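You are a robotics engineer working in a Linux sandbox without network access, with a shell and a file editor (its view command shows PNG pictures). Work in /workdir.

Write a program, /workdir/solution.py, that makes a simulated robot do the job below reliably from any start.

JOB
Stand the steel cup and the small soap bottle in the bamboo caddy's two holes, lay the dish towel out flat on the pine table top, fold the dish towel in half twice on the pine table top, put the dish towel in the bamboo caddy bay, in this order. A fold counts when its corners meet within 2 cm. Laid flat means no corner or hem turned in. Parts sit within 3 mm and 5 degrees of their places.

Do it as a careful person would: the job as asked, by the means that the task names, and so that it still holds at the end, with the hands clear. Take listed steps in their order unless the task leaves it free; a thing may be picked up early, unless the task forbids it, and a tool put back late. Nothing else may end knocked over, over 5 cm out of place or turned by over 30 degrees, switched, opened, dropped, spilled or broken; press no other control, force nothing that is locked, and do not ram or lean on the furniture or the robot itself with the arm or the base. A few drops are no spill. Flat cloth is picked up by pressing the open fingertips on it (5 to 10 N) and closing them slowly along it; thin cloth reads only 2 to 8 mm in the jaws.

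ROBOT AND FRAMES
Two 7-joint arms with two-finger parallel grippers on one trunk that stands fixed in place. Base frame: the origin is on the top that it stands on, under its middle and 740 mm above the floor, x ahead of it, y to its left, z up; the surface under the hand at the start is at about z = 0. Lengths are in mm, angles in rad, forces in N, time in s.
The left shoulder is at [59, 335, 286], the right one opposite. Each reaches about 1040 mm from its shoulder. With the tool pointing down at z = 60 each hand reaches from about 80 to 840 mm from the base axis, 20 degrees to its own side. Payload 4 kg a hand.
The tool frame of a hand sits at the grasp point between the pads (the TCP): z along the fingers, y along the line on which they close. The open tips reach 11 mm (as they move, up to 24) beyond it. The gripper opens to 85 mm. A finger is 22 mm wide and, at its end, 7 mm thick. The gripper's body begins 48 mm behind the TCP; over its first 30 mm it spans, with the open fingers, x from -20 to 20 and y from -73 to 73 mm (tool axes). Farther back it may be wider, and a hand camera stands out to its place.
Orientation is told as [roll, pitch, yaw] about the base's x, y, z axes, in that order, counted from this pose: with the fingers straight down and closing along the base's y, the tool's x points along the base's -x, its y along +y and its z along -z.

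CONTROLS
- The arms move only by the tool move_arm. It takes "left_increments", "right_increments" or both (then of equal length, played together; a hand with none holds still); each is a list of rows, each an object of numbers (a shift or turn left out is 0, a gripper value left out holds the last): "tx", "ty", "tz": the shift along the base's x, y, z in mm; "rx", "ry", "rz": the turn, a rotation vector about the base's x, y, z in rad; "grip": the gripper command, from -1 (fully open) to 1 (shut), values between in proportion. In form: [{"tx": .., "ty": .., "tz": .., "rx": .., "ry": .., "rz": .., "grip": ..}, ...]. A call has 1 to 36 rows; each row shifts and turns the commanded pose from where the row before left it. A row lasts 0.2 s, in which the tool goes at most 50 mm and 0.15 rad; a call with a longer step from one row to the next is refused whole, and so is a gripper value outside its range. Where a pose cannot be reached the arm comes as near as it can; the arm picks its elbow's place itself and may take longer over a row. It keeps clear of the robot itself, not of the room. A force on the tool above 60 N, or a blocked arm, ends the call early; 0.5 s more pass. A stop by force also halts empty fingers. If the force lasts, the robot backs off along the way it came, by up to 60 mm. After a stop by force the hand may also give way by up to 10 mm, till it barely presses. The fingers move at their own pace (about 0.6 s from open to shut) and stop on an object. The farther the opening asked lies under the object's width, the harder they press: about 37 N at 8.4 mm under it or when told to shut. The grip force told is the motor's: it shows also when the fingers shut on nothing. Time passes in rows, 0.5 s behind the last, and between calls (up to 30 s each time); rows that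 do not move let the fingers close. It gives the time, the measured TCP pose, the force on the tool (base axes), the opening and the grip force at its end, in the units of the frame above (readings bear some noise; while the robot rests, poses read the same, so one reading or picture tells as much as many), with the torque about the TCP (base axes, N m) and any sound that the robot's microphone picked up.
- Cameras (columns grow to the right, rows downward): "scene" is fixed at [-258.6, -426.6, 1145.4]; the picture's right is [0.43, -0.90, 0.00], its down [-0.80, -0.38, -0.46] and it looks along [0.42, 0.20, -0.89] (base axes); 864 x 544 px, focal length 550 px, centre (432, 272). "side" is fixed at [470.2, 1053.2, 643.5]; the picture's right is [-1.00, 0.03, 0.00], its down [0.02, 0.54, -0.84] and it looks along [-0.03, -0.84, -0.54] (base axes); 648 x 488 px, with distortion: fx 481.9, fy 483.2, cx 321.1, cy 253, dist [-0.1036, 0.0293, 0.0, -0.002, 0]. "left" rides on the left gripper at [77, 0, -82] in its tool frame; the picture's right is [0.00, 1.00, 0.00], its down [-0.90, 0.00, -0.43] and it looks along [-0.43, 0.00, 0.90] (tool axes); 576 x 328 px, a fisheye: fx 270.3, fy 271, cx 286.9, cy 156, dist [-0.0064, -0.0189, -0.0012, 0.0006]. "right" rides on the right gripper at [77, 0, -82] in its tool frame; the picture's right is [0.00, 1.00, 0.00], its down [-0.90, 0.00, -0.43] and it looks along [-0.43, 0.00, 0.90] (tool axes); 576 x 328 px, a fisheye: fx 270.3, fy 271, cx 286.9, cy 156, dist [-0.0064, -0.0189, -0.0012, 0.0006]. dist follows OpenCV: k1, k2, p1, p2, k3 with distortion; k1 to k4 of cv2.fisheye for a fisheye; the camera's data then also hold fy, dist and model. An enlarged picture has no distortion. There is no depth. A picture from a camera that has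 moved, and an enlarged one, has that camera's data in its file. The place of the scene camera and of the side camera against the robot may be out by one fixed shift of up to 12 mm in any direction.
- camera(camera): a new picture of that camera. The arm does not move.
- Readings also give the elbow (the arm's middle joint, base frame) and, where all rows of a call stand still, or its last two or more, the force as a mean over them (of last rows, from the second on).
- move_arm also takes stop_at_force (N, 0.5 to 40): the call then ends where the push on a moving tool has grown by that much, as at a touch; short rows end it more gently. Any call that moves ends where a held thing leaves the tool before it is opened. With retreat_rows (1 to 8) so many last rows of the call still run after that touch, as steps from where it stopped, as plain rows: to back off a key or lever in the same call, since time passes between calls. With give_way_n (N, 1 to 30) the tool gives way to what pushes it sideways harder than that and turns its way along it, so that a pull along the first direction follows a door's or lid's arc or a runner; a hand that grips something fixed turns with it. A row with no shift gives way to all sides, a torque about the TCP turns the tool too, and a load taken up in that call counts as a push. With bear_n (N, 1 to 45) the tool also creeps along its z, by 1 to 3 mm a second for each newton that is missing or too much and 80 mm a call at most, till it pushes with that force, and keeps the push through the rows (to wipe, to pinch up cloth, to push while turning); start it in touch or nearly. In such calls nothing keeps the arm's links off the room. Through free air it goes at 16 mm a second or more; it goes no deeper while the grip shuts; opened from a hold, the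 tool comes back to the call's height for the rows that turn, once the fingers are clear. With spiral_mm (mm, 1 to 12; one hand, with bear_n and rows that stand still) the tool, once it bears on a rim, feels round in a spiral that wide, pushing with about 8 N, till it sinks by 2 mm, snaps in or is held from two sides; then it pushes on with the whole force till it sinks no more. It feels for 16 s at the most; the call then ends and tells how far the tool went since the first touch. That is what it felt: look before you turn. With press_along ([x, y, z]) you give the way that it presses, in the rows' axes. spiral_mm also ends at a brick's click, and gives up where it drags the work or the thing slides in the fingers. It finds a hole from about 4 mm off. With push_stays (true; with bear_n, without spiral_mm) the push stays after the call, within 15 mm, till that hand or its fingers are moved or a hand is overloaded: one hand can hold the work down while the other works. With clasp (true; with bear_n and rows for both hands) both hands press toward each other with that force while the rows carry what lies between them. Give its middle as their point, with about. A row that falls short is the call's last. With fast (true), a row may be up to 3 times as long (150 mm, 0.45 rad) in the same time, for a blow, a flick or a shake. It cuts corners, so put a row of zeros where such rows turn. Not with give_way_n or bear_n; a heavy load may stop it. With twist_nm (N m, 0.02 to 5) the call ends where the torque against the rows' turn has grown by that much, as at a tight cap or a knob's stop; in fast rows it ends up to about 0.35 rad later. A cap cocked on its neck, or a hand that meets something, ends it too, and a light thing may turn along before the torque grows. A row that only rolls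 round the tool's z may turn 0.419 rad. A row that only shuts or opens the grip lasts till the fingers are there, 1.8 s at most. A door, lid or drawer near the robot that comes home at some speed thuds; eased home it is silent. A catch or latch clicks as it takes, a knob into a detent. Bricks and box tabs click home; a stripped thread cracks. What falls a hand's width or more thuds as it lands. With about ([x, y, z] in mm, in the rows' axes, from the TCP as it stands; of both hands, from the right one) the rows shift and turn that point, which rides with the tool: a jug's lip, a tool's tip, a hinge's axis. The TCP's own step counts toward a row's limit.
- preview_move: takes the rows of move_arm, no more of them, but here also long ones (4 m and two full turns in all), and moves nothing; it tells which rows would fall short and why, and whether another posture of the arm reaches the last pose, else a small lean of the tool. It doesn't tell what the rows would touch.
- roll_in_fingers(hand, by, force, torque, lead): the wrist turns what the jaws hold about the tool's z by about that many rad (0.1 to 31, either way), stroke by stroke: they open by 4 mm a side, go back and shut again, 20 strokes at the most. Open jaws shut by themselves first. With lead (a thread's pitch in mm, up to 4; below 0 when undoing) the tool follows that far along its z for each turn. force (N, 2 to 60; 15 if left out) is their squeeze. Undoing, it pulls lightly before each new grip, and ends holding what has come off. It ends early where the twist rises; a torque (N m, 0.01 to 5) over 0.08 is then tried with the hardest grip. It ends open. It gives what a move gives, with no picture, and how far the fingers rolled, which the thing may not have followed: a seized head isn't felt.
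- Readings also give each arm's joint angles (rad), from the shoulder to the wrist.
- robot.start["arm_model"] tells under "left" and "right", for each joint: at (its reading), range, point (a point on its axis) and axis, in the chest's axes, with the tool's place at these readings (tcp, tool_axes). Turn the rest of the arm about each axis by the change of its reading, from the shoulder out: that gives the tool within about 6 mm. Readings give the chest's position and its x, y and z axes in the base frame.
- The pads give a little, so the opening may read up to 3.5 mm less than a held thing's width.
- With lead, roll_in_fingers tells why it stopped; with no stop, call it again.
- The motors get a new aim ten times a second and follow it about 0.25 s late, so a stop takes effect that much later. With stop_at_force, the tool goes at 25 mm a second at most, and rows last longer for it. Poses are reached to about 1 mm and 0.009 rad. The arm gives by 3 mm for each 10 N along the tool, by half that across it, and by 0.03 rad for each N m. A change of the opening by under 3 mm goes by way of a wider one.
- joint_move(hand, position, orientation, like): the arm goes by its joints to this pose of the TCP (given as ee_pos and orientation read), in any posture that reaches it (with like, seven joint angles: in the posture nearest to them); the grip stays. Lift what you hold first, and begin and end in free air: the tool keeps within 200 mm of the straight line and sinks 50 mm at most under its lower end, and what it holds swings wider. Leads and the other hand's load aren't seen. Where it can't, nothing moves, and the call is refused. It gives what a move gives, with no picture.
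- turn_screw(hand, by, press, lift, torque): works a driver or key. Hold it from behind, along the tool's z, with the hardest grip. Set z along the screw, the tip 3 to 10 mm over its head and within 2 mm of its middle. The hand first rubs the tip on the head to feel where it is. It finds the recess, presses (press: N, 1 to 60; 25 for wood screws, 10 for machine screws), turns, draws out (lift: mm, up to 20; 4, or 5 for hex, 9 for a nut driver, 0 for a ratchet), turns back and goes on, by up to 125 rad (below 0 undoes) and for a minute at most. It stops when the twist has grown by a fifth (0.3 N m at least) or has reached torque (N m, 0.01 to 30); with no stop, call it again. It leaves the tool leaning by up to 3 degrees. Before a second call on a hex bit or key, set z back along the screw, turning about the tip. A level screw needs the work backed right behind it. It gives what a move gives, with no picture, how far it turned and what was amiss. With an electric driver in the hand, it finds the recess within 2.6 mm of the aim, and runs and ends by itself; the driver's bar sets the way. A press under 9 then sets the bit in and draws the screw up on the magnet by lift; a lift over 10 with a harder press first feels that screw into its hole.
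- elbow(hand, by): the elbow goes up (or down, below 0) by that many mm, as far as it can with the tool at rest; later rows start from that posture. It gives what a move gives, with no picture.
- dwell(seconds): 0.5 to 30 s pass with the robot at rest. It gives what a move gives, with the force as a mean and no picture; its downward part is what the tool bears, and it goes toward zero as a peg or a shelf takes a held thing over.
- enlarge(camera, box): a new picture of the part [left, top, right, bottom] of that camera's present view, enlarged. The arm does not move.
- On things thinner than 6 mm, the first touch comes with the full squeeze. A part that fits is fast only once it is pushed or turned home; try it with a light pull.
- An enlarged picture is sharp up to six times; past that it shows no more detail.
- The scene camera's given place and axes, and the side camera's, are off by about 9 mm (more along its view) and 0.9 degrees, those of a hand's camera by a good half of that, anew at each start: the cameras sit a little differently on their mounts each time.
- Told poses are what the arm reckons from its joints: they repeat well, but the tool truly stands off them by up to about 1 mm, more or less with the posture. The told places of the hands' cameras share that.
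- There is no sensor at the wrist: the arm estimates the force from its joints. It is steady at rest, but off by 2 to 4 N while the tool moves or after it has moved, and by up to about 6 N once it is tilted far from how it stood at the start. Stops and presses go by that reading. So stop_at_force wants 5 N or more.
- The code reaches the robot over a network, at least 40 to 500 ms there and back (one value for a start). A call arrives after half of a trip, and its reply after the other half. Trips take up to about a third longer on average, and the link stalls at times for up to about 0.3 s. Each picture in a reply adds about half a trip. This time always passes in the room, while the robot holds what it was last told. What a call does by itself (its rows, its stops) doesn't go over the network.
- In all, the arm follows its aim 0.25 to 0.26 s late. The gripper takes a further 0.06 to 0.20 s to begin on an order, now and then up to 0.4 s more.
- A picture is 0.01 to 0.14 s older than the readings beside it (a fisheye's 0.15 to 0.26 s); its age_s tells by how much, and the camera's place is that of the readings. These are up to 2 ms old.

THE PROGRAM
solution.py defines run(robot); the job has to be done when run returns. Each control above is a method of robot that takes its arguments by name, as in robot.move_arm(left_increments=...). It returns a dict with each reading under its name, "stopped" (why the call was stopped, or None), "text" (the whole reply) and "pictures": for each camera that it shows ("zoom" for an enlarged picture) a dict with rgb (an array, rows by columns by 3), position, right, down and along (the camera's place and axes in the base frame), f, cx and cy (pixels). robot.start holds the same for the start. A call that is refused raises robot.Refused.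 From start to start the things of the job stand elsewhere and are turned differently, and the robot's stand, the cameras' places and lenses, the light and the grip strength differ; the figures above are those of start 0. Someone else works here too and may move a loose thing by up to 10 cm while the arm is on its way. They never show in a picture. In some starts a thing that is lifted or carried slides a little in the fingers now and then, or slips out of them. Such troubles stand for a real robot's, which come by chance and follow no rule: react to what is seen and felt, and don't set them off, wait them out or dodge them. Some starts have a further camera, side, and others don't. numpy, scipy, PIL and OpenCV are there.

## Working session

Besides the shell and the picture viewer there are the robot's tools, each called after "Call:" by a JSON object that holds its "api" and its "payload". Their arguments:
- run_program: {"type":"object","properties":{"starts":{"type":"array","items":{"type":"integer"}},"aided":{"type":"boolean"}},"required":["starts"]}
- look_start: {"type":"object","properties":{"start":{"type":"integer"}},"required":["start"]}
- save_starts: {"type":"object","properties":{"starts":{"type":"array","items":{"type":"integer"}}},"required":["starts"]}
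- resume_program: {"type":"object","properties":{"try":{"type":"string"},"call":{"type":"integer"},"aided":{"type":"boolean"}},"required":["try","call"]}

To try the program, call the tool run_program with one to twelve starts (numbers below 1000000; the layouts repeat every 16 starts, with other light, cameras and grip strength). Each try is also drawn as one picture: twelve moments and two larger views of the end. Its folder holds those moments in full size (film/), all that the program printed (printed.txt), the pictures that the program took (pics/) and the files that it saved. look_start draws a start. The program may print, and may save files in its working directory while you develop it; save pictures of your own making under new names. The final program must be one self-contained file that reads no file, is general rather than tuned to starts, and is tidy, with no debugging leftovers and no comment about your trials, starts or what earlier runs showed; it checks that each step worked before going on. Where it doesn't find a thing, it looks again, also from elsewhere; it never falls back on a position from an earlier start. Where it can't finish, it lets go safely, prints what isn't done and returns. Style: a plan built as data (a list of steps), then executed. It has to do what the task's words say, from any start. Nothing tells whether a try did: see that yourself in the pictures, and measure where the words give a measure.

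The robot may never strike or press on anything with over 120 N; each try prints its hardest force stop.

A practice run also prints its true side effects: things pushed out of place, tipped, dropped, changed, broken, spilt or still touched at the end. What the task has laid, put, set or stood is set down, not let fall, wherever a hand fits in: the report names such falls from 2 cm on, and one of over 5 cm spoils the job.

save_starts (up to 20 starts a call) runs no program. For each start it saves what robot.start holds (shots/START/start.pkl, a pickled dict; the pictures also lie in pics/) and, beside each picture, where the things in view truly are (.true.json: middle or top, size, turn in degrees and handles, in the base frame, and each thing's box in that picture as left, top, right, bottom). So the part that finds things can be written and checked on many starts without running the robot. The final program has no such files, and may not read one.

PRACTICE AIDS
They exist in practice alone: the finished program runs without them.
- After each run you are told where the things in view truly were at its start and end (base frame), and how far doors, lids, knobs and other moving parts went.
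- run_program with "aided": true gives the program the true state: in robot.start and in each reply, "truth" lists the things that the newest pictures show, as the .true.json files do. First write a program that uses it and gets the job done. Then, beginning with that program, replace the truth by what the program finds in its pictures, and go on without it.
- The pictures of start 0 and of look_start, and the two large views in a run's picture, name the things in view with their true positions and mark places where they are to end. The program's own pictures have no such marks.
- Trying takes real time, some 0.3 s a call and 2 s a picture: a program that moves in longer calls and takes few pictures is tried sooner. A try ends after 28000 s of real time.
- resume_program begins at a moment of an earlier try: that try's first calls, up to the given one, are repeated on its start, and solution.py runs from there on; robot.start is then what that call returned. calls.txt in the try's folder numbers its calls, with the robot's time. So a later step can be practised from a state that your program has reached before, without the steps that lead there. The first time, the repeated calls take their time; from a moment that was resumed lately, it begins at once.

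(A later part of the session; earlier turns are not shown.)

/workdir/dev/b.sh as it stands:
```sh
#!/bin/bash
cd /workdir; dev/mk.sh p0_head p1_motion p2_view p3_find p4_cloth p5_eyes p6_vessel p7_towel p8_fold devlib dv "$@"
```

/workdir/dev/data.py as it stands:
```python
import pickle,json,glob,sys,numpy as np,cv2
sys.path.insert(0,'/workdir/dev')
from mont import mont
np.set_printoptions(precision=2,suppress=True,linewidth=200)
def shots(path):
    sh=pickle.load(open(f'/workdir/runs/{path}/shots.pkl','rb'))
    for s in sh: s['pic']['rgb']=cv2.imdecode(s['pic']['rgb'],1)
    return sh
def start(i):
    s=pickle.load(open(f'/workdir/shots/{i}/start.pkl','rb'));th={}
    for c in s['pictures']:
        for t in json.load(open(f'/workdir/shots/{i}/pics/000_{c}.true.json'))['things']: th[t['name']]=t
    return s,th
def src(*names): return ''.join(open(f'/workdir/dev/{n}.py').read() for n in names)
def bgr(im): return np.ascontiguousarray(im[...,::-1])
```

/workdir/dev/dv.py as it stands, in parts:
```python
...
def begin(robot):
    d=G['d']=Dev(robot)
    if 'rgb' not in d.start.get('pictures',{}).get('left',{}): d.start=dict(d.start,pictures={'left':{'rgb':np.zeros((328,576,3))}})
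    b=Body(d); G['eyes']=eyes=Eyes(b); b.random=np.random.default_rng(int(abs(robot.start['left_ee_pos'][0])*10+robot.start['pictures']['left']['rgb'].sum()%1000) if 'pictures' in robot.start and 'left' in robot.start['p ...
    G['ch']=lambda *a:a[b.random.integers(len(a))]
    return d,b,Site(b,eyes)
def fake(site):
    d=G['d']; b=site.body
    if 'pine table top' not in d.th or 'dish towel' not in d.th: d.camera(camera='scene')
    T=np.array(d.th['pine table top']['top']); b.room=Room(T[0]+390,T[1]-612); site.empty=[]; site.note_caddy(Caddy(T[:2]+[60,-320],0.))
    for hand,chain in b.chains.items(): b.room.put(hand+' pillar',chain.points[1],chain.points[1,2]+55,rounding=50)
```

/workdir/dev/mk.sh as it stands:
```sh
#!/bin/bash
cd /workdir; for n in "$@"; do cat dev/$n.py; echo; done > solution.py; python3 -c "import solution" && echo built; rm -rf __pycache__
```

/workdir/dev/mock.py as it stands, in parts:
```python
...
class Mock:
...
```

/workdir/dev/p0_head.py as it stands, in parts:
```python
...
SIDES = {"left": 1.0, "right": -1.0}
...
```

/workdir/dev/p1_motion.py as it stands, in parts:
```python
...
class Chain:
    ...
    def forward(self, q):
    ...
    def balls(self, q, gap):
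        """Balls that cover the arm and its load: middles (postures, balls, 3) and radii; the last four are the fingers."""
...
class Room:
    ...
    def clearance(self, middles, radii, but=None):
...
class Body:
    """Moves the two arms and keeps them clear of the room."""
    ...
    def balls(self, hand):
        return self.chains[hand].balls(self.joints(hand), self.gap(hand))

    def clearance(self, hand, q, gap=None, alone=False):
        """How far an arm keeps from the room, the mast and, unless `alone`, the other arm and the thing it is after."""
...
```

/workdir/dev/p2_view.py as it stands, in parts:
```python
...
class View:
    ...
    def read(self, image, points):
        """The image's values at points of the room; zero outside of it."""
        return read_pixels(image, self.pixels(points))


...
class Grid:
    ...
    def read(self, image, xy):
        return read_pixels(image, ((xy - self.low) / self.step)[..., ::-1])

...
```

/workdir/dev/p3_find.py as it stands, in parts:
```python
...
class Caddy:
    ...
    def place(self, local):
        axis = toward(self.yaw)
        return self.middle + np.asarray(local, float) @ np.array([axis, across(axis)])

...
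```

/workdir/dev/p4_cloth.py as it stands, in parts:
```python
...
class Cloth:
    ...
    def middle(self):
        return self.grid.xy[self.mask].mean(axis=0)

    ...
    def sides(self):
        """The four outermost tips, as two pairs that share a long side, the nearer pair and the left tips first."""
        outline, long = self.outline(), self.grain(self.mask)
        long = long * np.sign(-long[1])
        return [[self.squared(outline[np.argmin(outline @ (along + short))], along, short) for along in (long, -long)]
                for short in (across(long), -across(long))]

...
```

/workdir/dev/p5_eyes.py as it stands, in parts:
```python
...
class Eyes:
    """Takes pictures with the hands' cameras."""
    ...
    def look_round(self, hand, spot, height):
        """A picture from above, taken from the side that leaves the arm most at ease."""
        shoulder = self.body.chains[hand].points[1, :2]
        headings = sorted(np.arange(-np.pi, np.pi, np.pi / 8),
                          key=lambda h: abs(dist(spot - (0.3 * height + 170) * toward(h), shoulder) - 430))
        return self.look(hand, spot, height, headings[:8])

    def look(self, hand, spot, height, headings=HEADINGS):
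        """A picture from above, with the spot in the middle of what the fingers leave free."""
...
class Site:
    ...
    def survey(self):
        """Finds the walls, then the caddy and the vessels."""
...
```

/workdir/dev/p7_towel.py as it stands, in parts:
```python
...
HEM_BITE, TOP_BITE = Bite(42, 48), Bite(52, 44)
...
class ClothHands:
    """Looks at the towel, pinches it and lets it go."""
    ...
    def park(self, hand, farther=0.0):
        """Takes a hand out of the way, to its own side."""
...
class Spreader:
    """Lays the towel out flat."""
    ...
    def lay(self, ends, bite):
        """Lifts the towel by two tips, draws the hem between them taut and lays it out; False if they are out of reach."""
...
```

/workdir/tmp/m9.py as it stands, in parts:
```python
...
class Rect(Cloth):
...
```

```bash
cd /workdir; cat dev/p8_fold.py; cat dev/devlib.py dev/dv.py dev/e29.py; cat tmp/m9.py
```

```text
# ---------------------------------------------------------------- folding the towel

END_BITE = Bite(50, 58, 3, 1)


def fills(cloth, length, width, slack):
    """Whether the towel's outline is a rectangle of about this size."""
    sides = cloth.box()[1:3]
    return np.abs(np.subtract(sides, (length, width))).max() < slack and cloth.area > 0.85 * length * width


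def is_strip(cloth):
    return fills(cloth, TOWEL_LENGTH + 8, TOWEL_WIDTH / 2 + 8, 28)


def is_packet(cloth):
    return fills(cloth, TOWEL_LENGTH / 2 + 8, TOWEL_WIDTH / 2 + 8, 24)


def square_to(a, b, side):
    """The direction square to the line between two corners that points to this side."""
    normal = across(unit(b.p - a.p))
    return normal * np.sign(normal @ side)


def folding(pinch, goal, outward, z, end_lean):
    """Poses that carry a pinched edge over and lay it on an edge that faces `outward`."""
    way, half = unit(goal - pinch.edge), dist(goal, pinch.edge) / 2
    end, top = goal - pinch.bite.depth * outward, 0.88 * (half - pinch.bite.depth)
    marks = ((pinch.middle() + 8 * way, 22, 0), (goal - half * way, top, 0.5), (end - 45 * way, z + 50, 0.9),
             (end - 14 * way, z + 20, 1), (end, z, 1))
    return [tips_at(xy, height, tipped(pinch.turned(share * outward + (1 - share) * pinch.inward), way, share * end_lean))
            for xy, height, share in marks]


class Folder:
    """Folds the far hem onto the near one, and then the right end onto the left one."""

    def __init__(self, hands):
        self.hands, self.body = hands, hands.body

    def found_again(self, hand, goal, shift):
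        """Where the goal of a fold lies now that the cloth has been drawn at; `shift` is what is expected."""
        hands = self.hands
        seen = hands.cloth.shift_to(Cloth([hands.eyes.picture(hand)], self.body.room), goal, 90, 30)
        watch("mid", hand, seen, shift)  # dev
        return goal + (shift if seen is None or not seen.any() else seen)

    def once(self):
        hands, body = self.hands, self.body
        near, far = hands.survey().sides()
        inward, outward = square_to(*far, -AHEAD), square_to(*near, -AHEAD)
        goals = {hand: corner.p + CORNER_INSET * corner.long - V["short1"] * outward for hand, corner in zip(HANDS, near)}

        def ways(hand, corner):
            for pinch, lean in product(pinches(hand, corner.p + CORNER_INSET * corner.long, inward), (0.0, 0.2)):
                path = folding(pinch, goals[hand], outward, 10, lean)
                yield pinch, [*path, *sweeping(goals[hand] - pinch.bite.depth * outward, 4.5, path[-1].R, outward, lean)], lean

        hands.park("left")
        plans = {}
        for hand, corner in zip(HANDS, far):
            plans[hand] = hands.plan(hand, ways(hand, corner))
            if not plans[hand]:
                raise Trouble("the far hem is out of reach")
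            goals[hand] = goals[hand] + hands.set_on(*plans[hand])
        hands.close(*(plan[0] for plan in plans.values()))
        paths = {hand: folding(pinch, goals[hand], outward, 10, lean) for hand, (pinch, _, lean) in plans.items()}
        body.move({hand: path[:3] for hand, path in paths.items()}, stride=18, rest=2)
        for hand in HANDS:  # dev
            self.found_again(hand, goals[hand], np.zeros(2))  # dev
        body.move({hand: path[3:] for hand, path in paths.items()}, stride=14, rest=1)
        watch("land1", "left")  # dev
        hands.release(HANDS, HANDS, outward, 4.5)
        hands.spot = hands.home + [TOWEL_WIDTH / 4, 0]

    def twice(self):
        hands, body, hand = self.hands, self.body, "left"
        cloth = hands.survey()
        left, right = zip(*cloth.sides())
        inward, outward = square_to(*right, cloth.middle() - right[0].p), square_to(*left, left[0].p - cloth.middle())
        edge, goal = (cloth.edge_at(fold.p + V["inset2"] * unit(hems.p - fold.p) - 20 * out, out)
                      for (hems, fold), out in ((right, -inward), (left, outward)))
        hands.park(other_hand(hand), 130)
        plan = hands.plan(hand, ((pinch, folding(pinch, goal, outward, 14, lean), lean)
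                                 for lean, pinch in product(V["lean2"], pinches(hand, edge, inward, V["bite2"]))))
        if not plan:
            raise Trouble("the towel's end is out of reach")
        pinch, _, lean = plan
        shift = hands.set_on(*plan)
        hands.close(pinch)
        path = folding(pinch, goal + shift, outward, 14, lean)
        body.move({hand: path[:1]}, rest=1)  # dev
        watch("grip2", hand)  # dev
        body.move({hand: path[:3]}, stride=16, rest=2)
        goal = self.found_again(hand, goal, shift)
        body.move({hand: folding(pinch, goal, outward, 14, lean)[3:]}, stride=14, rest=1)
        watch("land2", hand)  # dev
        body.play({hand: [{"grip": grip_for(gap)} for gap in (12, 25, 40, 50)]})
        here = body.pose(hand)
        body.move({hand: [here.shifted(at(30 * outward, 25)), here.shifted(at(35 * outward, RISE), FULL_GAP)]}, stride=20)
        hands.spot = goal - TOWEL_LENGTH / 4 * outward


# ---------------------------------------------------------------- putting the towel in the bay

SCOOP_SLOPE, SCOOP_GAP, ANCHOR_INSET = 0.6, 40.0, 90.0
INTO_BAY = ((200, 55, SCOOP_SLOPE), (60, 58, 0.8), (-20, 45, 1.05), (-74, 30, 1.2))


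def sloping(xy, z, heading, inward, slope, gap=0.0):
    """The pose that has the fingers sloping down in a direction, and the lower one's tip over a point."""
    R = tipped(grip_frame(heading), inward, np.pi / 2 - slope)
    return tips_at(xy + gap / 2 * np.sin(slope) * inward, z, R, gap)


class Stower:
    """Takes the folded towel by its last fold and draws it over the caddy's rim, so that its layers trail together."""

    def __init__(self, hands):
        self.hands, self.body, self.site = hands, hands.body, hands.site

    def scooping(self, fold, inward, heading):
        return [sloping(fold + depth * inward, z, heading, inward, SCOOP_SLOPE, SCOOP_GAP)
                for depth, z in ((-25, 70), (-15, 0), (V["scoop"], 0))]

    def drawing(self, inward, heading, aside):
        """Poses that take the held fold into the bay, and the open fingers out of it."""
        caddy = self.site.caddy
        back = across(toward(caddy.yaw))
        heading += wrap(bearing(back) - bearing(inward))
        poses = [sloping(caddy.place(BAY_MIDDLE + [aside, v]), z, heading, back, slope) for v, z, slope in INTO_BAY]
        out = poses[-1].shifted(-45 * poses[-1].R[:, 2], 20)
        return [*poses, out, out.shifted(RISE * UP, FULL_GAP)]

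    def anchor(self, hand, place, inward):
        """Holds the towel down with the shut fingers."""
        def ways():
            for tilt, heading in product((0.3, 0.15, 0.45), (0.0, 0.6, -0.6, np.pi)):
                R = tipped(grip_frame(heading), -inward, tilt)
                yield [tips_at(place, 90, R), tips_at(place, 0, R)], ()

        plan = self.body.choose(hand, ways(), 10)
        if not plan:
            raise Trouble("the towel is out of reach")
        self.body.reach(hand, plan[0])
        self.hands.touch(hand, plan[0][1])

    def scoop(self, hand, fold, inward, heading):
        """Slides the lower finger under the fold and closes the upper one on it."""
        body = self.body
        _, down, under = self.scooping(fold, inward, heading)
        self.hands.touch(hand, down)
        lift = (body.pose(hand).p[2] + 0.8 - down.p[2]) * UP
        body.move({hand: [down.shifted(lift), under.shifted(lift)]}, stride=3, rest=1)
        watch("under", hand)  # dev
        body.move({hand: [sloping(fold + V["scoop"] * inward, 3, heading, inward, SCOOP_SLOPE, gap).shifted(lift, gap)
                          for gap in np.linspace(SCOOP_GAP, 0, 7)[1:]]}, rest=3)
        note("scooped", body.gap(hand))  # dev
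        self.hands.check_holds([hand])

    def stow(self):
        hands, body, hand = self.hands, self.body, "right"
        hands.park("left")
        self.site.inspect_caddy()
        cloth = hands.survey()
        middle, _, _, outward = cloth.box()
        fold, inward = cloth.edge_at(middle, outward), -outward
        body.target = "caddy"
        hands.park(hand)
        self.anchor("left", fold + ANCHOR_INSET * inward, inward)
        headings = sorted(wrap(bearing(inward) + np.array([-0.5, 0.5]) * np.pi), key=abs)
        plan = body.choose(hand, ((self.scooping(fold, inward, heading)[:1],
                                   self.scooping(fold, inward, heading)[1:] + self.drawing(inward, heading, aside), heading, aside)
                                  for heading, aside in product(headings, (0, 20, -20))), 8)
        if not plan:
            raise Trouble("the towel's fold is out of reach")
        body.reach(hand, *plan[:2])
        self.scoop(hand, fold, inward, plan[2])
        hands.rise(["left"])
        path = self.drawing(inward, *plan[2:])
        body.move({hand: [body.pose(hand).shifted(at(15 * outward, 20)), *path[:2]]}, stride=12)
        watch("rim", hand)  # dev
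        body.move({hand: path[2:-2]}, stride=9, rest=1)
        watch("in", hand)  # dev
        body.play({hand: [{"grip": grip_for(gap)} for gap in (10, 16, 20)]})
        body.move({hand: path[-2:]}, stride=10)
        body.target, hands.spot = None, self.site.caddy.place(BAY_MIDDLE)
import pickle, time
SQ=[124,0,452,328]
class Dev:
    """wraps robot: keeps truth and logs"""
    def __init__(s,robot):
        s.r=robot; s.start=robot.start; s.Refused=robot.Refused; s.th={}; s.shots=[]; s.log=[]; s.tag=''; s.t=0; s.last=robot.start
        s.note(robot.start)
    def note(s,res):
        for t in res.get('truth') or []: s.th[t['name']]=t
    def __getattr__(s,name):
        f=getattr(s.r,name)
        def g(**kw):
            res=f(**kw); s.note(res)
            if 'time_s' in res: s.t=res['time_s']; s.last=res
            s.log.append(dict(name=name,kw=kw,tag=s.tag,state={a:b for a,b in res.items() if a not in('pictures','arm_model')}))
            if name in('camera','enlarge'):
                for k,p in res['pictures'].items():
                    q=dict(p); q['rgb']=cv2.imencode('.png',np.ascontiguousarray(p['rgb']))[1]
                    s.shots.append(dict(tag=s.tag,cam=kw['camera'],kind=name,pic=q,truth=res.get('truth'),t=s.t,
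                        state={a:b for a,b in s.last.items() if a not in('pictures','text','truth','arm_model')}))
            return res
        return g
    def save(s):
        pickle.dump(s.shots,open('shots.pkl','wb')); pickle.dump(s.log,open('log.pkl','wb'))
def say(b,tag,hands=HANDS):
    r=b.state
    print(tag,'t',r['time_s'],(r['stopped'] or '')[:60],*[f"| {h[0]} {r[h+'_ee_pos']} F{r[h+'_wrist_force']} g{r[h+'_finger_gap']} q{np.round(r[h+'_joint angles'],1).tolist()}" for h in hands],flush=True)

def note(*a):
    with open('notes.txt','a') as f: print(*a,file=f)
V=dict(short1=4,inset2=78,lean2=(-.6,-.3,0.),bite2=END_BITE,scoop=30); G={}
def own(): return np.array(G['d'].th['dish towel']['own_corners'])
def pairs():
    c=own(); pair=lambda i,j:round(dist(c[i],c[j])); return f'P {pair(0,1)} {pair(2,3)} ALL {max(pair(i,j) for i,j in combinations(range(4),2))}'
def ALL(): c=own(); return max(dist(c[i],c[j]) for i,j in combinations(range(4),2))
def watch(tag,*a):
    d=G['d']; extra=''
    if a and isinstance(a[0],Cloth): cl=a[0]; extra=f'A{cl.share:.2f} box{np.round(cl.box()[1:3])}'+(f' flaw{flaw(cl):.1f}' if cl.share>.8 else ''); tag='== '+tag
    elif tag=='mid': extra=str(a)
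    elif a: G['eyes'].picture(a[0])
    if d.shots: d.shots[-1]['tag']=tag.strip('= ')
    w=d.th.get('dish towel')
    note(tag,f'#{len(d.shots)-1} @{len(d.log)}',int(d.t),*(('|'.join(' '.join(map(str,p)) for p in own().astype(int)),'o',w['lies_open'],'top',int(w['top_z']),pairs()) if w else ()),extra)
def begin(robot):
    d=G['d']=Dev(robot)
    if 'rgb' not in d.start.get('pictures',{}).get('left',{}): d.start=dict(d.start,pictures={'left':{'rgb':np.zeros((328,576,3))}})
    b=Body(d); G['eyes']=eyes=Eyes(b); b.random=np.random.default_rng(int(abs(robot.start['left_ee_pos'][0])*10+robot.start['pictures']['left']['rgb'].sum()%1000) if 'pictures' in robot.start and 'left' in robot.start['pictures'] else 0)
    G['ch']=lambda *a:a[b.random.integers(len(a))]
    return d,b,Site(b,eyes)
def fake(site):
    d=G['d']; b=site.body
    if 'pine table top' not in d.th or 'dish towel' not in d.th: d.camera(camera='scene')
    T=np.array(d.th['pine table top']['top']); b.room=Room(T[0]+390,T[1]-612); site.empty=[]; site.note_caddy(Caddy(T[:2]+[60,-320],0.))
    for hand,chain in b.chains.items(): b.room.put(hand+' pillar',chain.points[1],chain.points[1,2]+55,rounding=50)
def nudge(t,P,by,h='left'):
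    b=t.body; S=Stower(t); t.park(other_hand(h)); S.anchor(h,P,np.array([0,1.])); f=b.force(h)[2]
    b.move({h:[b.pose(h).shifted(at(by,0))]},stride=3,rest=1); t.rise([h]); note('nudge',by,f)
def run(robot):
    d,b,site=begin(robot); t=ClothHands(site); S,F,W,P=Spreader(t),Folder(t),Stower(t),Porter(site); ch=G['ch']
    def attempt(f,n,*a):
        for k in range(n):
            try: f(*a); return True
            except Trouble as e:
                note('TROUBLE',f.__name__,e)
                if f.__name__ in('spread','once','twice','stow','nudge'): t.let_go()
    try:
        attempt(site.survey,2)
        for v in (CUP,BOTTLE): attempt(P.stand,3,v)
        t0=d.t; note('vessels',d.t,[v.name for v in site.empty]); _s=t.survey
        def survey(*a):
            if d.t>t0+520: raise TimeoutError
            return _s(*a)
        t.survey=survey
        while True:
            V.update(short1=ch(2,5),inset2=ch(78,90),lean2=ch((-.6,-.3,0.),(-.3,0.)),bite2=ch(Bite(46,54,3,1),Bite(52,60,3,1),Bite(49,57,2,.5)),scoop=ch(22,30)); note(V)
            if not attempt(S.spread,1): break
            if not attempt(F.once,1): continue
            watch('fold1',t.survey()); c=own()
            if max(dist(c[0],c[1]),dist(c[2],c[3]))>32: continue
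            if not attempt(F.twice,1): continue
            cl=t.survey(); watch('fold2',cl)
            if not is_packet(cl): continue
            m,_,_,out=cl.box(); attempt(nudge,1,t,m-40*out-[30,0],np.array(ch([0,10.],[0,10.],[8.,0],[-8.,0]))); watch('nudged',t.survey())
            if d.t<t0+200: continue
            if attempt(W.stow,1): watch('stow',t.survey()); print('ALL',round(ALL())); break
    except (Trouble,TimeoutError) as e: print('TROUBLE',repr(e)); note('END',e)
    finally: d.save()
exec(open('/workdir/dev/mock.py').read())
def note(*a): pass
def watch(*a): pass
class Rect(Cloth):
    def __init__(s,room,lo,hi):
        s.grid=g=Grid((60,room.right),(room.back+12,room.right+1260),1.5); s.mask=((g.xy>lo)&(g.xy<hi)).all(-1); s.cover=s.mask.astype(np.float32); s.area=s.mask.sum()*2.25; s.share=s.area/411/291
        s.white=s.cover*(np.abs((g.xy[...,0]-lo[0]-34+29.5)%59-29.5)<7).astype(np.float32); s.seen=np.ones_like(s.cover)
    def shift_to(s,*a,**k): return np.zeros(2)
_C=Cloth
for i in map(int,sys.argv[1:]):
    m=Mock(i); d,b,site=begin(m); fake(site); t=ClothHands(site); H=t.home; Cloth=lambda *a:None; site.inspect_caddy=lambda:site.eyes.look_round('right',site.caddy.place((-110,0)),280); Eyes.picture=lambda s,h:None
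    def at_(lo,hi):
        def sv():
            t.cloth=Rect(b.room,H+lo,H+hi); sp=t.cloth.middle(); t.park('right'); t.eyes.look('left',sp,410); return t.cloth
        t.survey=sv
    print('layout',i,H,end=' ')
    for name,f,lo,hi in (('near',lambda:Spreader(t).lay(t.survey().sides()[0],HEM_BITE),[0,-205],[291,205]),('flip',lambda:Spreader(t).lay(t.survey().sides()[1],HEM_BITE),[0,-205],[291,205]),('once',Folder(t).once,[0,-205],[291,205]),('twice',Folder(t).twice,[0,-205],[148,205]),('stow',Stower(t).stow,[0,0],[148,205])):
        at_(lo,hi); t0=m.t; s0=m.swings
        try: r=f(); print(name,r,round(m.t-t0),m.swings-s0,end=' | ',flush=True)
        except Trouble as e: print(name,'TROUBLE',e,end=' | '); t.let_go()
    print()
```

```bash
cd /workdir; cat dev/p4_cloth.py dev/p5_eyes.py dev/p6_vessel.py
```

```text
# ---------------------------------------------------------------- seeing the towel

TOWEL_LENGTH, TOWEL_WIDTH = 411.0, 291.0
STRIPE_INSETS, STRIPE_HALF, STRIPE_PITCH = (21.0, 34.0), 7.0, 59.0


@dataclass
class Corner:
    """A corner of the towel; `long` and `short` run along its hems, and `blunt` of its point is missing."""
    p: np.ndarray
    long: np.ndarray
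    short: np.ndarray
    score: float = 0.0
    blunt: float = 0.0
    sharp: float = 0.0


class Cloth:
    """The towel as seen from above: maps of where it is, and of its white stripes."""

    def __init__(self, views, room, z=2.0):
        self.grid = grid = Grid((60, room.right), (room.back + 12, room.right + 1260), 1.5)
        cover, white, core, weight = np.zeros((4,) + grid.xy.shape[:2], np.float32)
        for view in views:
            yellow, strength, _ = tints(view.rgb)
            free = view.read(cv2.erode(view.free(), np.ones((5, 5)), borderValue=0), grid.level(z))
            free = (free > 0.99) * np.maximum(-unit(grid.level(z) - view.position)[..., 2], 0) ** 4
            free = (free / np.maximum(view.position[2], 50) ** 2).astype(np.float32)
            pale = ramp(strength, 0.75, 0.45)
            yellow = yellow + 0.15 * ramp(blur(view.rgb[..., 1], 0.8), 215, 240)
            cover += free * view.read(ramp(yellow - 0.02 - 0.16 * ramp(strength, 0.3, 1.1), -0.04, 0.08), grid.level(z))
            white += free * view.read(pale, grid.level(z))
            core += free * view.read(ramp(yellow, 0.25, 0.35) * (1 - pale), grid.level(z))
            weight += free
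        self.seen = (weight > 0).astype(np.float32)
        cover, white, core = (layer / np.maximum(weight, 1e-12) for layer in (cover, white, core))
        core = ndimage.binary_opening(core > 0.5, np.ones((3, 3)))
        near = cv2.distanceTransform((~core).astype(np.uint8), cv2.DIST_L2, 3) * grid.step < 18
        labels, count = ndimage.label(ndimage.binary_opening((cover > 0.5) & near, np.ones((3, 3))))
        sizes = np.bincount(labels[core], minlength=count + 1)[1:]
        self.mask = ndimage.binary_fill_holes(labels == 1 + np.argmax(sizes)) if count else labels > 0
        self.area = self.mask.sum() * grid.step ** 2
        self.share = self.area / (TOWEL_LENGTH * TOWEL_WIDTH)
        self.cover = np.where(ndimage.binary_erosion(self.mask, iterations=2), 1,
                              cover * ndimage.binary_dilation(self.mask, iterations=2)).astype(np.float32)
        self.white = white * self.cover

    def middle(self):
        return self.grid.xy[self.mask].mean(axis=0)

    def outline(self):
        contour = max(cv2.findContours(self.mask.astype(np.uint8), cv2.RETR_EXTERNAL, cv2.CHAIN_APPROX_NONE)[0], key=len)
        return self.grid.place(contour[:, 0, ::-1])

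    def cut_off(self):
        """The points of the outline beyond which nothing was seen."""
        outline = self.outline()
        inside = outline[:, 0] < self.grid.xy[-1, 0, 0] - 20
        return outline[inside & (self.grid.read(cv2.erode(self.seen, np.ones((7, 7))), outline) < 0.5)]

    def around(self, place, radius):
        return self.mask & (np.linalg.norm(self.grid.xy - place, axis=-1) < radius)

    def grain(self, region):
        """The direction in which the stripes mostly run in a region."""
        inside = region & ndimage.binary_erosion(self.mask, iterations=3)
        along_x, along_y = (slope[inside] for slope in np.gradient(blur(self.white, 1.5)))
        return across(toward(np.angle(((along_x + 1j * along_y) ** 2).sum()) / 2))

    def tips(self):
        """The pointed places of the outline, each taken for a corner."""
        outline, tips = self.outline(), []
        crowd = self.grid.read(cv2.filter2D(self.cover, -1, disc(24, self.grid.step)), outline)
        pointed = (crowd < 0.42) & (crowd <= ndimage.minimum_filter1d(crowd, 25, mode="wrap"))
        for tip, share in sorted(zip(outline[pointed], crowd[pointed]), key=lambda pair: pair[1]):
            if all(dist(tip, other.p) > 25 for other in tips):
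                near = self.around(tip, 50)
                inward, long = self.grid.xy[near].mean(axis=0) - tip, self.grain(near)
                long, short = (np.copysign(1, way @ inward) * way for way in (long, across(long)))
                corner = self.squared(tip, long, short)
                tips.append(corner if dist(corner.p, tip) < 25 else Corner(tip, long, short))
                tips[-1].sharp = float(0.42 - share)
        return tips

    def hems(self):
        """Pairs of tips, the left one first, each with a merit that tells how like the ends of a long hem they look."""
        found = []
        for pair in combinations(sorted(self.tips(), key=lambda tip: -tip.p[1]), 2):
            span = pair[1].p - pair[0].p
            excess, ends = np.linalg.norm(span) - TOWEL_LENGTH - 10, []
            merit = -max(excess / 17, -excess / 150)
            for tip, long in zip(pair, (unit(span), -unit(span))):
                agrees = max(tip.long @ long, 0) ** 2
                merit += agrees * (1 + 3 * tip.score) + 3 * tip.sharp
                short = np.copysign(1, across(long) @ (tip.long + tip.short)) * across(long)
                ends.append(tip if agrees > 0.75 else Corner(tip.p, long, short))
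            if np.linalg.norm(span) > 220:
                found.append((merit, ends))
        return found

    def sides(self):
        """The four outermost tips, as two pairs that share a long side, the nearer pair and the left tips first."""
        outline, long = self.outline(), self.grain(self.mask)
        long = long * np.sign(-long[1])
        return [[self.squared(outline[np.argmin(outline @ (along + short))], along, short) for along in (long, -long)]
                for short in (across(long), -across(long))]

    def squared(self, tip, long, short):
        """The corner in which the two edges beside a tip meet, scored by the stripes next to it."""
        outline, lines = self.outline(), []
        off = outline - tip
        for along, aside in ((long, short), (short, long)):
            points = outline[(off @ along > 24) & (off @ along < 85) & (np.abs(off @ aside) < 0.5 * (off @ along) + 8)]
            if len(points) >= 10:
                line = cv2.fitLine(points.astype(np.float32), cv2.DIST_HUBER, 0, 0.01, 0.01)[:, 0].astype(float)
                lines.append((line[2:], line[:2] * np.sign(line[:2] @ along)))
        if len(lines) < 2 or abs(lines[0][1] @ lines[1][1]) > 0.6:
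            return Corner(tip, long, short)
        (a, long), (b, short) = lines
        p = a + long * ((b - a) @ across(short)) / (long @ across(short))
        blunt = ((outline - p) @ unit(long + short))[np.linalg.norm(outline - p, axis=1) < 60].min(initial=60)
        score = max(self.striped(p, long, short, inset + shift, 112)
                    for inset in STRIPE_INSETS for shift in (-3, -1.5, 0, 1.5, 3))
        return Corner(p, long, short, score, float(blunt))

    def striped(self, p, long, short, inset, depth):
        """How well the stripes beside a corner match those of a hem that lies flat, from 0 to 1."""
        u, v = np.arange(14, 42, 3.0), np.arange(1, depth, 1.0)
        white = self.grid.read(self.white, p + u[:, None, None] * long + v[:, None] * short).mean(axis=0)
        wanted = np.abs((v - inset + STRIPE_PITCH / 2) % STRIPE_PITCH - STRIPE_PITCH / 2) < STRIPE_HALF
        return float(np.minimum(white, wanted).sum() / np.maximum(white, wanted).sum())

    def edge_at(self, place, outward):
        """Where the outline crosses the line through a place, farthest in this direction."""
        outline = self.outline()
        off = outline - place
        return place + outward * (off @ outward)[np.abs(off @ across(outward)) < 10].max(initial=0.0)

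    def shift_to(self, later, place, radius=45.0, most=14.0, stripes=False):
        """How the outline near a place, and the stripes if asked, have shifted in a later look; None if not found again."""
        if later.area < 300:
            return None
        shifts, misses = Grid((-most, -most), (most + 1, most + 1), 1.0).xy.reshape(-1, 2), []
        for then, now in ((self.mask, later.mask), (self.white > 0.5, later.white > 0.5))[:1 + stripes]:
            points = self.grid.xy[then ^ ndimage.binary_erosion(then)]
            points = points[np.linalg.norm(points - place, axis=1) < radius]
            points = points[later.grid.read(cv2.erode(later.seen, np.ones((9, 9))), points) > 0.5]
            away = ndimage.distance_transform_edt(now == ndimage.binary_erosion(now), later.grid.step)
            misses += [later.grid.read(np.minimum(away, 8).astype(np.float32), point + shifts) for point in points]
        if len(misses) < 12:
            return np.zeros(2)
        misses = np.mean(misses, axis=0) + 0.5 * np.linalg.norm(shifts, axis=1) / most
        return shifts[np.argmin(misses)] if misses.min() < 4.5 else None

    def box(self):
        """The middle, the length and the width of the smallest rectangle round the towel, and the direction of its length."""
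        middle, size, angle = cv2.minAreaRect(self.outline().astype(np.float32))
        along = toward(np.radians(angle + 90 * (size[1] > size[0])))
        return np.array(middle), max(size), min(size), along * np.copysign(1, -along[1])
# ---------------------------------------------------------------- looking

HEADINGS = (0.0, 0.5, -0.5, 1.0, -1.0, 1.5, -1.5, 2.0, -2.0)


class Eyes:
    """Takes pictures with the hands' cameras."""

    def __init__(self, body):
        self.body = body
        self.offsets = {hand: [] for hand in HANDS}
        height, width = body.robot.start["pictures"]["left"]["rgb"].shape[:2]
        self.box = [(width - height) // 2, 0, (width + height) // 2, height]

    def picture(self, hand):
        body, offsets = self.body, self.offsets[hand]
        view = View(body.robot.enlarge(camera=hand, box=self.box)["pictures"]["zoom"], gap=body.gap(hand))
        if len(offsets) < 3 and view.gap > FULL_GAP - 2:
            offset = mount_offset(view)
            if offset is not None:
                offsets.append(offset)
        view.mount(self.offset(hand))
        return view

    def first_views(self):
        """The hands' wide pictures from the start."""
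        for hand in HANDS:
            self.picture(hand)
        return [View(self.body.robot.start["pictures"][hand], self.offset(hand), self.body.gap(hand)) for hand in HANDS]

    def offset(self, hand):
        return np.median(self.offsets[hand], axis=0) if self.offsets[hand] else np.zeros(6)

    def look_round(self, hand, spot, height):
        """A picture from above, taken from the side that leaves the arm most at ease."""
        shoulder = self.body.chains[hand].points[1, :2]
        headings = sorted(np.arange(-np.pi, np.pi, np.pi / 8),
                          key=lambda h: abs(dist(spot - (0.3 * height + 170) * toward(h), shoulder) - 430))
        return self.look(hand, spot, height, headings[:8])

    def look(self, hand, spot, height, headings=HEADINGS):
        """A picture from above, with the spot in the middle of what the fingers leave free."""
        def poses():
            for tilt, z in ((0.0, height), (-0.25, height), (0.25, height), (0.0, 0.8 * height)):
                for heading in headings:
                    R = grip_frame(heading, CAMERA_TILT + tilt)
                    camera = at(spot - z * np.tan(0.29 + tilt) * toward(heading), z)
                    yield Pose(camera - R @ CAMERA_PLACE, R, FULL_GAP)

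        if not self.body.go_to_any(hand, poses()):
            raise Trouble(f"the {hand} hand cannot look at {np.round(spot)}")
        return self.picture(hand)


SEARCH_SPOTS = ((-330, 230), (-600, 130), (-120, 170), (-480, 330), (-330, 520), (-680, 260), (-330, 90))


class Site:
    """What is known of the room, the caddy and the vessels; SEARCH_SPOTS count from the room's corner."""

    def __init__(self, body, eyes):
        self.body, self.eyes = body, eyes
        self.caddy, self.empty, self.views = None, [CUP, BOTTLE], []
        self.places, self.lost_near = {}, {}

    def survey(self):
        """Finds the walls, then the caddy and the vessels."""
        body = self.body
        if not self.views:
            self.views = [(view, 4) for view in self.eyes.first_views()]
        self.views.append((View(body.robot.camera(camera="scene")["pictures"]["scene"]), 0.4))
        walls = find_walls(self.views)
        if None in walls:
            raise Trouble("the walls behind the table do not show")
        body.room = Room(walls[0] - 12, walls[1] + 15)
        for hand, chain in body.chains.items():
            body.room.put(hand + " pillar", chain.points[1], chain.points[1, 2] + 55, rounding=50)
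        views = self.search(lambda: self.caddy and len(self.places) == 2)
        walls = find_walls(self.views + [(view, 8) for view in views])
        body.room.back, body.room.right = walls[0] - 8, walls[1] + 8
        self.inspect_caddy()

    def search(self, found, near=()):
        """Looks from place after place for the caddy and for the vessels that are missing, till `found()`."""
        room, views = self.body.room, []
        for spot in [*near, *(np.add(spot, (room.back, room.right)) for spot in SEARCH_SPOTS)]:
            try:
                views.append(self.eyes.look_round("right", spot, 360))
            except Trouble:
                continue
            for vessel in self.empty:
                place = None if vessel in self.places else find_vessel(views[-1], vessel, room)
                if place is not None:
                    self.note_vessel(vessel, place)
            if not self.caddy:
                self.note_caddy(find_caddy(views))
            if found():
                return views
        missing = [vessel.name for vessel in self.empty if vessel not in self.places] + ["caddy"] * (not self.caddy)
        raise Trouble("not found: " + ", ".join(missing))

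    def note_vessel(self, vessel, place, foot=0.0):
        if place is None:
            self.lost_near[vessel] = self.places.pop(vessel)
        else:
            self.places[vessel] = place
            self.body.room.put(vessel.name, place, foot + vessel.height, rounding=vessel.radius)

    def note_caddy(self, caddy):
        if caddy:
            self.caddy = caddy
            self.body.room.put("caddy", caddy.middle, CADDY_TOP, CADDY_HALF, toward(caddy.yaw))
            for vessel in {CUP, BOTTLE} - set(self.empty):
                self.note_vessel(vessel, caddy.place(vessel.hole), CADDY_FLOOR)

    def locate(self, vessel):
        if vessel not in self.places:
            self.search(lambda: vessel in self.places, [self.lost_near[vessel]])
            self.inspect_caddy()
        return self.places[vessel]

    def confirm_in_hole(self, vessel):
        """Looks whether a vessel stands in its hole."""
        self.empty.remove(vessel)
        self.note_caddy(self.caddy)
        try:
            view, hole = self.inspect_caddy(), self.caddy.place(vessel.hole)
            seen = fit_vessel(view, vessel, hole, 9, CADDY_FLOOR)
            note("confirm", vessel.name, seen is not None and seen - hole)  # dev
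            if seen is None or dist(seen, hole) > 6:
                raise Trouble(f"the {vessel.name} is not in its hole")
        except Trouble:
            self.empty.append(vessel)
            self.note_vessel(vessel, None)
            raise

    def inspect_caddy(self):
        """Takes the caddy's exact place afresh; gives the picture that shows it."""
        for local, height in (((-110, 0), 280), ((-40, 0), 380), ((-100, 0), 330), ((40, 0), 400)):
            view = self.eyes.look_round("right", self.caddy.place(local), height)
            caddy = fit_caddy(view, self.caddy, self.empty)
            if not caddy:
                self.note_caddy(find_caddy([view], None if len(self.empty) == 2 else self.caddy.yaw))
                caddy = fit_caddy(view, self.caddy, self.empty)
            if caddy:
                self.note_caddy(caddy)
                return view
        raise Trouble("the caddy's edges do not show")
# ---------------------------------------------------------------- standing the cup and the bottle in the caddy

LOW_CARRY, SWUNG_CARRY, HIGH_CARRY, HOVER = 58.0, 74.0, 140.0, 38.0
LEANS = (0.0, 0.3, -0.3, 0.6, 0.9, -0.6)


@dataclass
class Hold:
    """How the hand stands to an upright vessel."""
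    vessel: Vessel
    heading: float
    lean: float

    def pose(self, xy, foot, gap=None):
        return Pose(at(xy, foot + self.vessel.grip_height), grip_frame(self.heading, self.lean), gap)

    def over(self, xy, foot=0.0, gap=None):
        return self.pose(xy, foot + self.vessel.height - self.vessel.grip_height + HOVER, gap)

    def taking(self, xy, height=SWUNG_CARRY):
        return [self.over(xy, 0, FULL_GAP), self.pose(xy, 0), self.pose(xy, height, 0)]

    def placing(self, xy, height=SWUNG_CARRY):
        return [self.pose(xy, height, 0), self.pose(xy, CADDY_FLOOR),
                self.pose(xy, CADDY_FLOOR, 2 * self.vessel.radius + 16), self.over(xy, CADDY_FLOOR)]

    def load(self):
        """A ball round the vessel's lower part, in the tool's frame."""
        return np.r_[-(self.vessel.grip_height - 20) * grip_frame(0, self.lean)[2], self.vessel.radius + 7]


class Porter:
    """Stands the vessels in their holes."""

    def __init__(self, site):
        self.site, self.body, self.eyes, self.hand = site, site.body, site.eyes, "right"

    def merit(self, path):
        return self.body.best_posture(self.hand, path[:1], path[1:])[0]

    def holds(self, vessel, lean, path):
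        """The few holds with which the arm has most room for a path, each with its merit."""
        holds = [Hold(vessel, heading, lean) for heading in np.arange(-np.pi, np.pi, np.pi / 12)]
        rated = [(self.merit(path(hold)), hold) for hold in holds]
        rated.sort(key=lambda entry: abs(entry[1].heading + 0.4) - min(entry[0], 18))
        return [entry for entry in rated[:6] if entry[0] > 2]

    def arc(self, start, end, vessel):
        """A pose between two others, on an arc round the shoulder; None if the vessel would not pass there."""
        shoulder, between = self.body.chains[self.hand].points[1, :2], blend(start, end, 2)[0]
        radius = (dist(start.p[:2], shoulder) + dist(end.p[:2], shoulder)) / 2
        between.p[:2] = shoulder + radius * unit(between.p[:2] - shoulder)
        feet = np.array([[pose.p] for pose in densify([start, between, end], 15)])
        feet[..., 2] += vessel.radius - vessel.grip_height
        return between if self.body.room.clearance(feet, np.array([vessel.radius]), vessel.name).min() > 10 else None

    def plan(self, vessel, place, hole):
        """The holds at both ends and the level way between them; no way where the arm has to change its posture."""
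        best = (0, None)
        for lean in LEANS:
            pairs = list(product(self.holds(vessel, lean, lambda hold: hold.taking(place)),
                                 self.holds(vessel, lean, lambda hold: hold.placing(hole))))
            pairs.sort(key=lambda pair: abs(pair[0][1].heading - pair[1][1].heading))
            for (first_merit, first), (last_merit, last) in pairs[:8]:
                options = [(min(first_merit, last_merit, 18) / 2, (first, [], last))]
                for height in (LOW_CARRY, HIGH_CARRY):
                    taking, placing = first.taking(place, height), last.placing(hole, height)
                    between = self.arc(taking[-1], placing[0], vessel)
                    if between:
                        merit = self.merit([*taking, between, *placing])
                        options.append((merit, (first, [taking[-1], between, placing[0]], last)))
                        break
                best = max(best, *options, key=lambda option: option[0])
                if best[0] >= 12:
                    return best[1]
        if best[1] is None:
            raise Trouble(f"the {vessel.name} is out of reach")
        return best[1]

    def stand(self, vessel):
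        """Takes a vessel to its hole and looks whether it stands in it."""
        body, site = self.body, self.site
        place, hole = site.locate(vessel), site.caddy.place(vessel.hole)
        body.target = vessel.name
        first, way, last = self.plan(vessel, place, hole)
        try:
            place = self.grasp(first, place, [*way, *last.placing(hole)] if way else first.taking(place)[2:])
            self.carry(first, way, last, hole)
            self.insert(last, hole)
        except Trouble:
            if self.holds_fast(vessel) and dist(body.pose(self.hand).p, first.pose(place, 0).p) > 8:
                self.carry(last, [], first, place)
                body.move({self.hand: [first.pose(place, -8)]}, stride=5, stop_at_force=6)
            raise
        finally:
            self.let_go(first)
        site.confirm_in_hole(vessel)

    def holds_fast(self, vessel):
        return abs(self.body.gap(self.hand) - 2 * vessel.radius + 1) < 4

    def grasp(self, hold, place, later):
        """Grips the vessel after a close look at it; gives its exact place."""
        body, hand, vessel = self.body, self.hand, hold.vessel
        body.reach(hand, [hold.over(place, 0, FULL_GAP)], [hold.pose(place, 0), *later])
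        seen = fit_vessel(self.eyes.picture(hand), vessel, place, 24)
        self.site.note_vessel(vessel, seen)
        if seen is None or dist(seen, place) > 9:
            raise Trouble(f"the {vessel.name} has moved")
        body.move({hand: [hold.over(seen)]})
        stopped = body.move({hand: [hold.pose(seen, 0)]}, stride=10, stop_at_force=8)
        self.site.note_vessel(vessel, None)
        if stopped:
            raise Trouble(f"the hand met something on its way down to the {vessel.name}")
        body.set_gap([hand], 0)
        if not self.holds_fast(vessel):
            raise Trouble(f"the fingers missed the {vessel.name}")
        return seen

    def carry(self, first, way, last, goal):
        """Lifts the vessel and brings it over the goal, along the level way if there is one."""
        body, hand, vessel = self.body, self.hand, first.vessel
        body.move({hand: [body.pose(hand).at_height(way[0].p[2] if way else vessel.grip_height + SWUNG_CARRY)]}, stride=20)
        if way:
            body.move({hand: way[1:]}, stride=30)
        else:
            body.chains[hand].load = first.load()
            body.reach(hand, [last.pose(goal, SWUNG_CARRY)], [last.pose(goal, LOW_CARRY)])
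            body.chains[hand].load = NO_LOAD
        body.move({hand: [last.pose(goal, LOW_CARRY)]}, stride=25, rest=1)
        if not self.holds_fast(vessel):
            raise Trouble(f"the {vessel.name} slipped out")

    def insert(self, hold, hole):
        """Lowers the vessel till it touches, and feels for the hole if it stands on the rim."""
        body, hand = self.body, self.hand

        def on_rim():
            return body.pose(hand).p[2] - hold.vessel.grip_height > CADDY_TOP - 12

        body.move({hand: [hold.pose(hole, -4)]}, stride=5, stop_at_force=6)
        if on_rim():
            body.play({hand: [STILL] * 3}, bear_n=8, spiral_mm=7, press_along=[0, 0, -1])
            body.move({hand: [body.pose(hand).at_height(hold.vessel.grip_height - 4)]}, stride=5, stop_at_force=6)
        if on_rim():
            raise Trouble(f"the {hold.vessel.name} does not go into its hole")

    def let_go(self, hold):
        """Opens the fingers and lifts them clear of the vessel."""
        body, hand = self.body, self.hand
        body.chains[hand].load = NO_LOAD
        if body.gap(hand) < 2 * hold.vessel.radius + 10:
            body.set_gap([hand], 2 * hold.vessel.radius + 16)
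        here = body.pose(hand)
        body.move({hand: [here.at_height(max(here.p[2], hold.over(here.p, CADDY_FLOOR).p[2]))]}, stride=20)
        body.set_gap([hand], FULL_GAP)
        body.target = None
```

```bash
cd /workdir; sed -i 's/product(headings, (0, 20, -20))), 8)/product(headings, (0, 20, 36, -20))), 8)/' dev/p8_fold.py; dev/b.sh e29; cd tmp; cat > m10.py <<'E'
exec(open('/workdir/tmp/m9.py').read().split("for i in map")[0])
import traceback
_s=Body.snag
def snag(s,h,p):
    r=_s(s,h,p)
    if r and VERB: print('  snag',r)
    return r
Body.snag=snag; VERB=True
i=int(sys.argv[1])
m=Mock(i); d,b,site=begin(m); fake(site); t=ClothHands(site); H=t.home; Cloth=lambda *a:None; site.inspect_caddy=lambda:site.eyes.look_round('right',site.caddy.place((-110,0)),280); Eyes.picture=lambda s,h:None
def at_(lo,hi):
    def sv():
        t.cloth=Rect(b.room,H+lo,H+hi); sp=t.cloth.middle(); t.park('right'); t.eyes.look('left',sp,410); return t.cloth
    t.survey=sv
at_([0,-205],[291,205])
for k in (0,1):
    try: print(Spreader(t).lay(t.survey().sides()[k],HEM_BITE))
    except Trouble: traceback.print_exc()
E
python3 m10.py 7 2>&1 | tail -40 | cut -c1-200; python3 m9.py 4
```

```text
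built
Traceback (most recent call last):
  File "/workdir/tmp/m10.py", line 17, in <module>
    try: print(Spreader(t).lay(t.survey().sides()[k],HEM_BITE))
               ~~~~~~~~~~~~~~~^^^^^^^^^^^^^^^^^^^^^^^^^^^^^^^^
  File "<string>", line 1743, in lay
  File "<string>", line 449, in move_somehow
Trouble: the arms have no room to go on
True
  snag the left arm would touch something near [247. 211.  24.]
  snag the left arm would touch something near [354. 211.  50.]
  snag the left hand would fall short
  snag the left arm would touch something near [309. 211.  24.]
  snag the left arm would touch something near [354. 211.  50.]
  snag the left hand would fall short
  snag the left arm would touch something near [281. 211.  28.]
  snag the right arm would touch something near [ 309. -164.   24.]
layout 4 [317.  123.5] near True 53 3 | 
  left merit -27 miss 0.4 room -21 at [532. 295. 131.] ball 3 [264. 402. 647.] slack -27 j4 at [329. 277. 325.] mast 95 other 420 q0 [-0.3  0.8 -0.1  1.4 -0.5  1.1  2.1]
  left merit -27 miss 0.4 room -24 at [297. 294.  24.] ball 3 [269. 271. 646.] slack -27 j4 at [329. 277. 325.] mast 95 other 420 q0 [-0.3  0.8 -0.1  1.4 -0.5  1.1  2.1]
flip True 77 8 | once None 51 4 | twice None 55 7 | 
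  right merit -3 miss 0.0 room -3 at [ 430. -328.   55.] ball 8 [ 430. -353.  118.] slack 194 j6 at [430. -65.  73.] mast 195 other 79 q0 [ 0.9  0.9  0.6  2.1 -1.9  1.3 -2. ]
  right merit -3 miss 0.0 room -3 at [ 430. -328.   55.] ball 8 [ 430. -353.  118.] slack 194 j6 at [430. -65.  73.] mast 195 other 79 q0 [ 0.9  0.9  0.6  2.1 -1.9  1.3  1.2]
stow TROUBLE the towel's fold is out of reach | 
```

```bash
cd /workdir; cat dev/mock.py
```

```text
import sys; sys.path.insert(0,'/workdir/dev')
from data import *
exec(open('/workdir/solution.py').read())
class Mock:
    class Refused(Exception): pass
    def __init__(s,i):
        s.start,s.th=start(i); s.start=dict(s.start,truth=list(s.th.values())); s.s={k:v for k,v in s.start.items() if k not in('pictures',)}; s.t=0; s.swings=0
        s.ch={h:Chain(s.start['arm_model'][h],np.array(s.start['chest position'])) for h in HANDS}
        for h in HANDS: s.put(h,np.array([s.s[h+'_joint angles']]))
    def put(s,h,q):
        _,_,p,R=s.ch[h].forward(q); s.s[h+'_joint angles']=q[0].tolist(); s.s[h+'_ee_pos']=p[0].tolist(); s.s[h+'_orientation']=Rotation.from_matrix(R[0]@np.diag([-1.,1,-1])).as_euler('xyz').tolist()
    def out(s,stopped=None): s.s['stopped']=stopped; s.s['time_s']=round(s.t,1); return dict(s.s)
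    def move_arm(s,**kw):
        st=None
        for h in HANDS:
            rows=kw.get(h+'_increments') or []; assert len(rows)<=36; q=np.array([s.s[h+'_joint angles']]); _,_,p,R=s.ch[h].forward(q); p,R=p[0],R[0]
            for r in rows:
                d=np.array([r.get(k,0) for k in('tx','ty','tz','rx','ry','rz')]); assert np.linalg.norm(d[:3])<=50*(3 if kw.get('fast') else 1) and np.linalg.norm(d[3:])<=.15*(3 if kw.get('fast') else 1),d
                p=p+d[:3]; R=turn(d[3:])@R; q,_=s.ch[h].solve(q,Pose(p,R),3)
                if 'grip' in r: s.s[h+'_finger_gap']=max((1-r['grip'])/2*85,2.0)
                if kw.get('stop_at_force') and p[2]+tip_reach(s.s[h+'_finger_gap'])*R[2,2]-8*abs(R[2,0])-(s.s[h+'_finger_gap']/2+5)*abs(R[2,1])<0: st='force'; break
            s.put(h,q)
        s.t+=0.2*max(len(kw.get(h+'_increments') or []) for h in HANDS)+0.8
        return s.out(st)
    def joint_move(s,hand,position,orientation,like): s.put(hand,np.array([like])); s.t+=4; s.swings+=1; return s.out()
    def enlarge(s,**kw): return dict(pictures={'zoom':dict(rgb=np.zeros((4,4,3),np.uint8),f=1,cx=0,cy=0,position=[0,0,0],right=[1,0,0],down=[0,1,0],along=[0,0,1])})
    camera=enlarge
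def why(b,hand,path,later=()):
    ch=b.chains[hand]; q=ch.postures(path[0])
    if not len(q): print('  no posture'); return
    m=b.rate(hand,q,path,later); k=np.argmax(m); poses=densify([*path,*later]); tr,miss=ch.follow(q[k:k+1],poses); tr=tr[:,0]; g=b.gaps(hand,poses)
    mid,r=ch.balls(tr,g); room=b.room.clearance(mid,r); i=np.argmin(room)
    per=[b.room.clearance(np.concatenate([mid[i:i+1,[j]*5]],1),r[[j]*5])[0] if j<len(r)-4 else 99 for j in range(len(r))]
    sl=ch.slack(tr); j=np.argmin(sl); jj=np.argmin(np.minimum(tr[j]-ch.low,ch.high-tr[j])-JOINT_MARGINS)
    print(f'  {hand} merit {m[k]:.0f} miss {miss[0]:.1f} room {room[i]:.0f} at {poses[i].p.round()} ball {np.argmin(per)} {mid[i,np.argmin(per)].round()} slack {600*sl[j]:.0f} j{jj+1} at {poses[j].p.round()} mast {ball_gap(mid,r,MAST_BALLS[:,:3],MAST_BALLS[:,3]).min()-10:.0f} other {ball_gap(mid,r,*b.balls(other_hand(hand)))[:len(densify(path))].min()-10:.0f} q0 {q[k].round(1)}')
_choose=Body.choose
def choose(s,hand,plans,enough=20.):
    plans=list(plans); p=_choose(s,hand,plans,enough)
    if p is None:
        ms=[s.best_posture(hand,*pl[:2])[0] for pl in plans]; print()
        for k in np.argsort(ms)[::-1][:2]: why(s,hand,*plans[k][:2])
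    return p
Body.choose=choose
```

```bash
cd /workdir; python3 - <<'E'
s=open('dev/mock.py').read()
s=s.replace("mid,r=ch.balls(tr,g); room=b.room.clearance(mid,r); i=np.argmin(room)","mid,r=ch.balls(tr,g); room=b.room.clearance(mid,r,b.target); i=np.argmin(room); P_,_,tc_,_=ch.forward(tr); os_=(SIDES[hand]*P_[:,3,1]-np.minimum(SIDES[hand]*tc_[:,1]-120,190)).min()")
s=s.replace("r[[j]*5])[0]","r[[j]*5],b.target)[0]").replace("mast {ball_gap","own {os_:.0f} mast {ball_gap")
open('dev/mock.py','w').write(s)
E
cd tmp; sed -e "s/for name,f,lo,hi in (('near.*'twice'/for name,f,lo,hi in (('twice'/" m9.py > m11.py; python3 m11.py 4 | cut -c1-260
```

```text
layout 4 [317.  123.5] twice None 49 5 | 
  right merit -3 miss 0.0 room -3 at [ 430. -344.  167.] ball 3 [ 306. -209.  605.] slack 194 j6 at [430. -65.  73.] own 12 mast 195 other 79 q0 [ 0.9  0.9  0.6  2.1 -1.9  1.3 -2. ]
  right merit -3 miss 0.0 room -3 at [ 430. -344.  167.] ball 3 [ 306. -209.  605.] slack 194 j6 at [430. -65.  73.] own 12 mast 195 other 79 q0 [ 0.9  0.9  0.6  2.1 -1.9  1.3  1.2]
stow TROUBLE the towel's fold is out of reach | 
```

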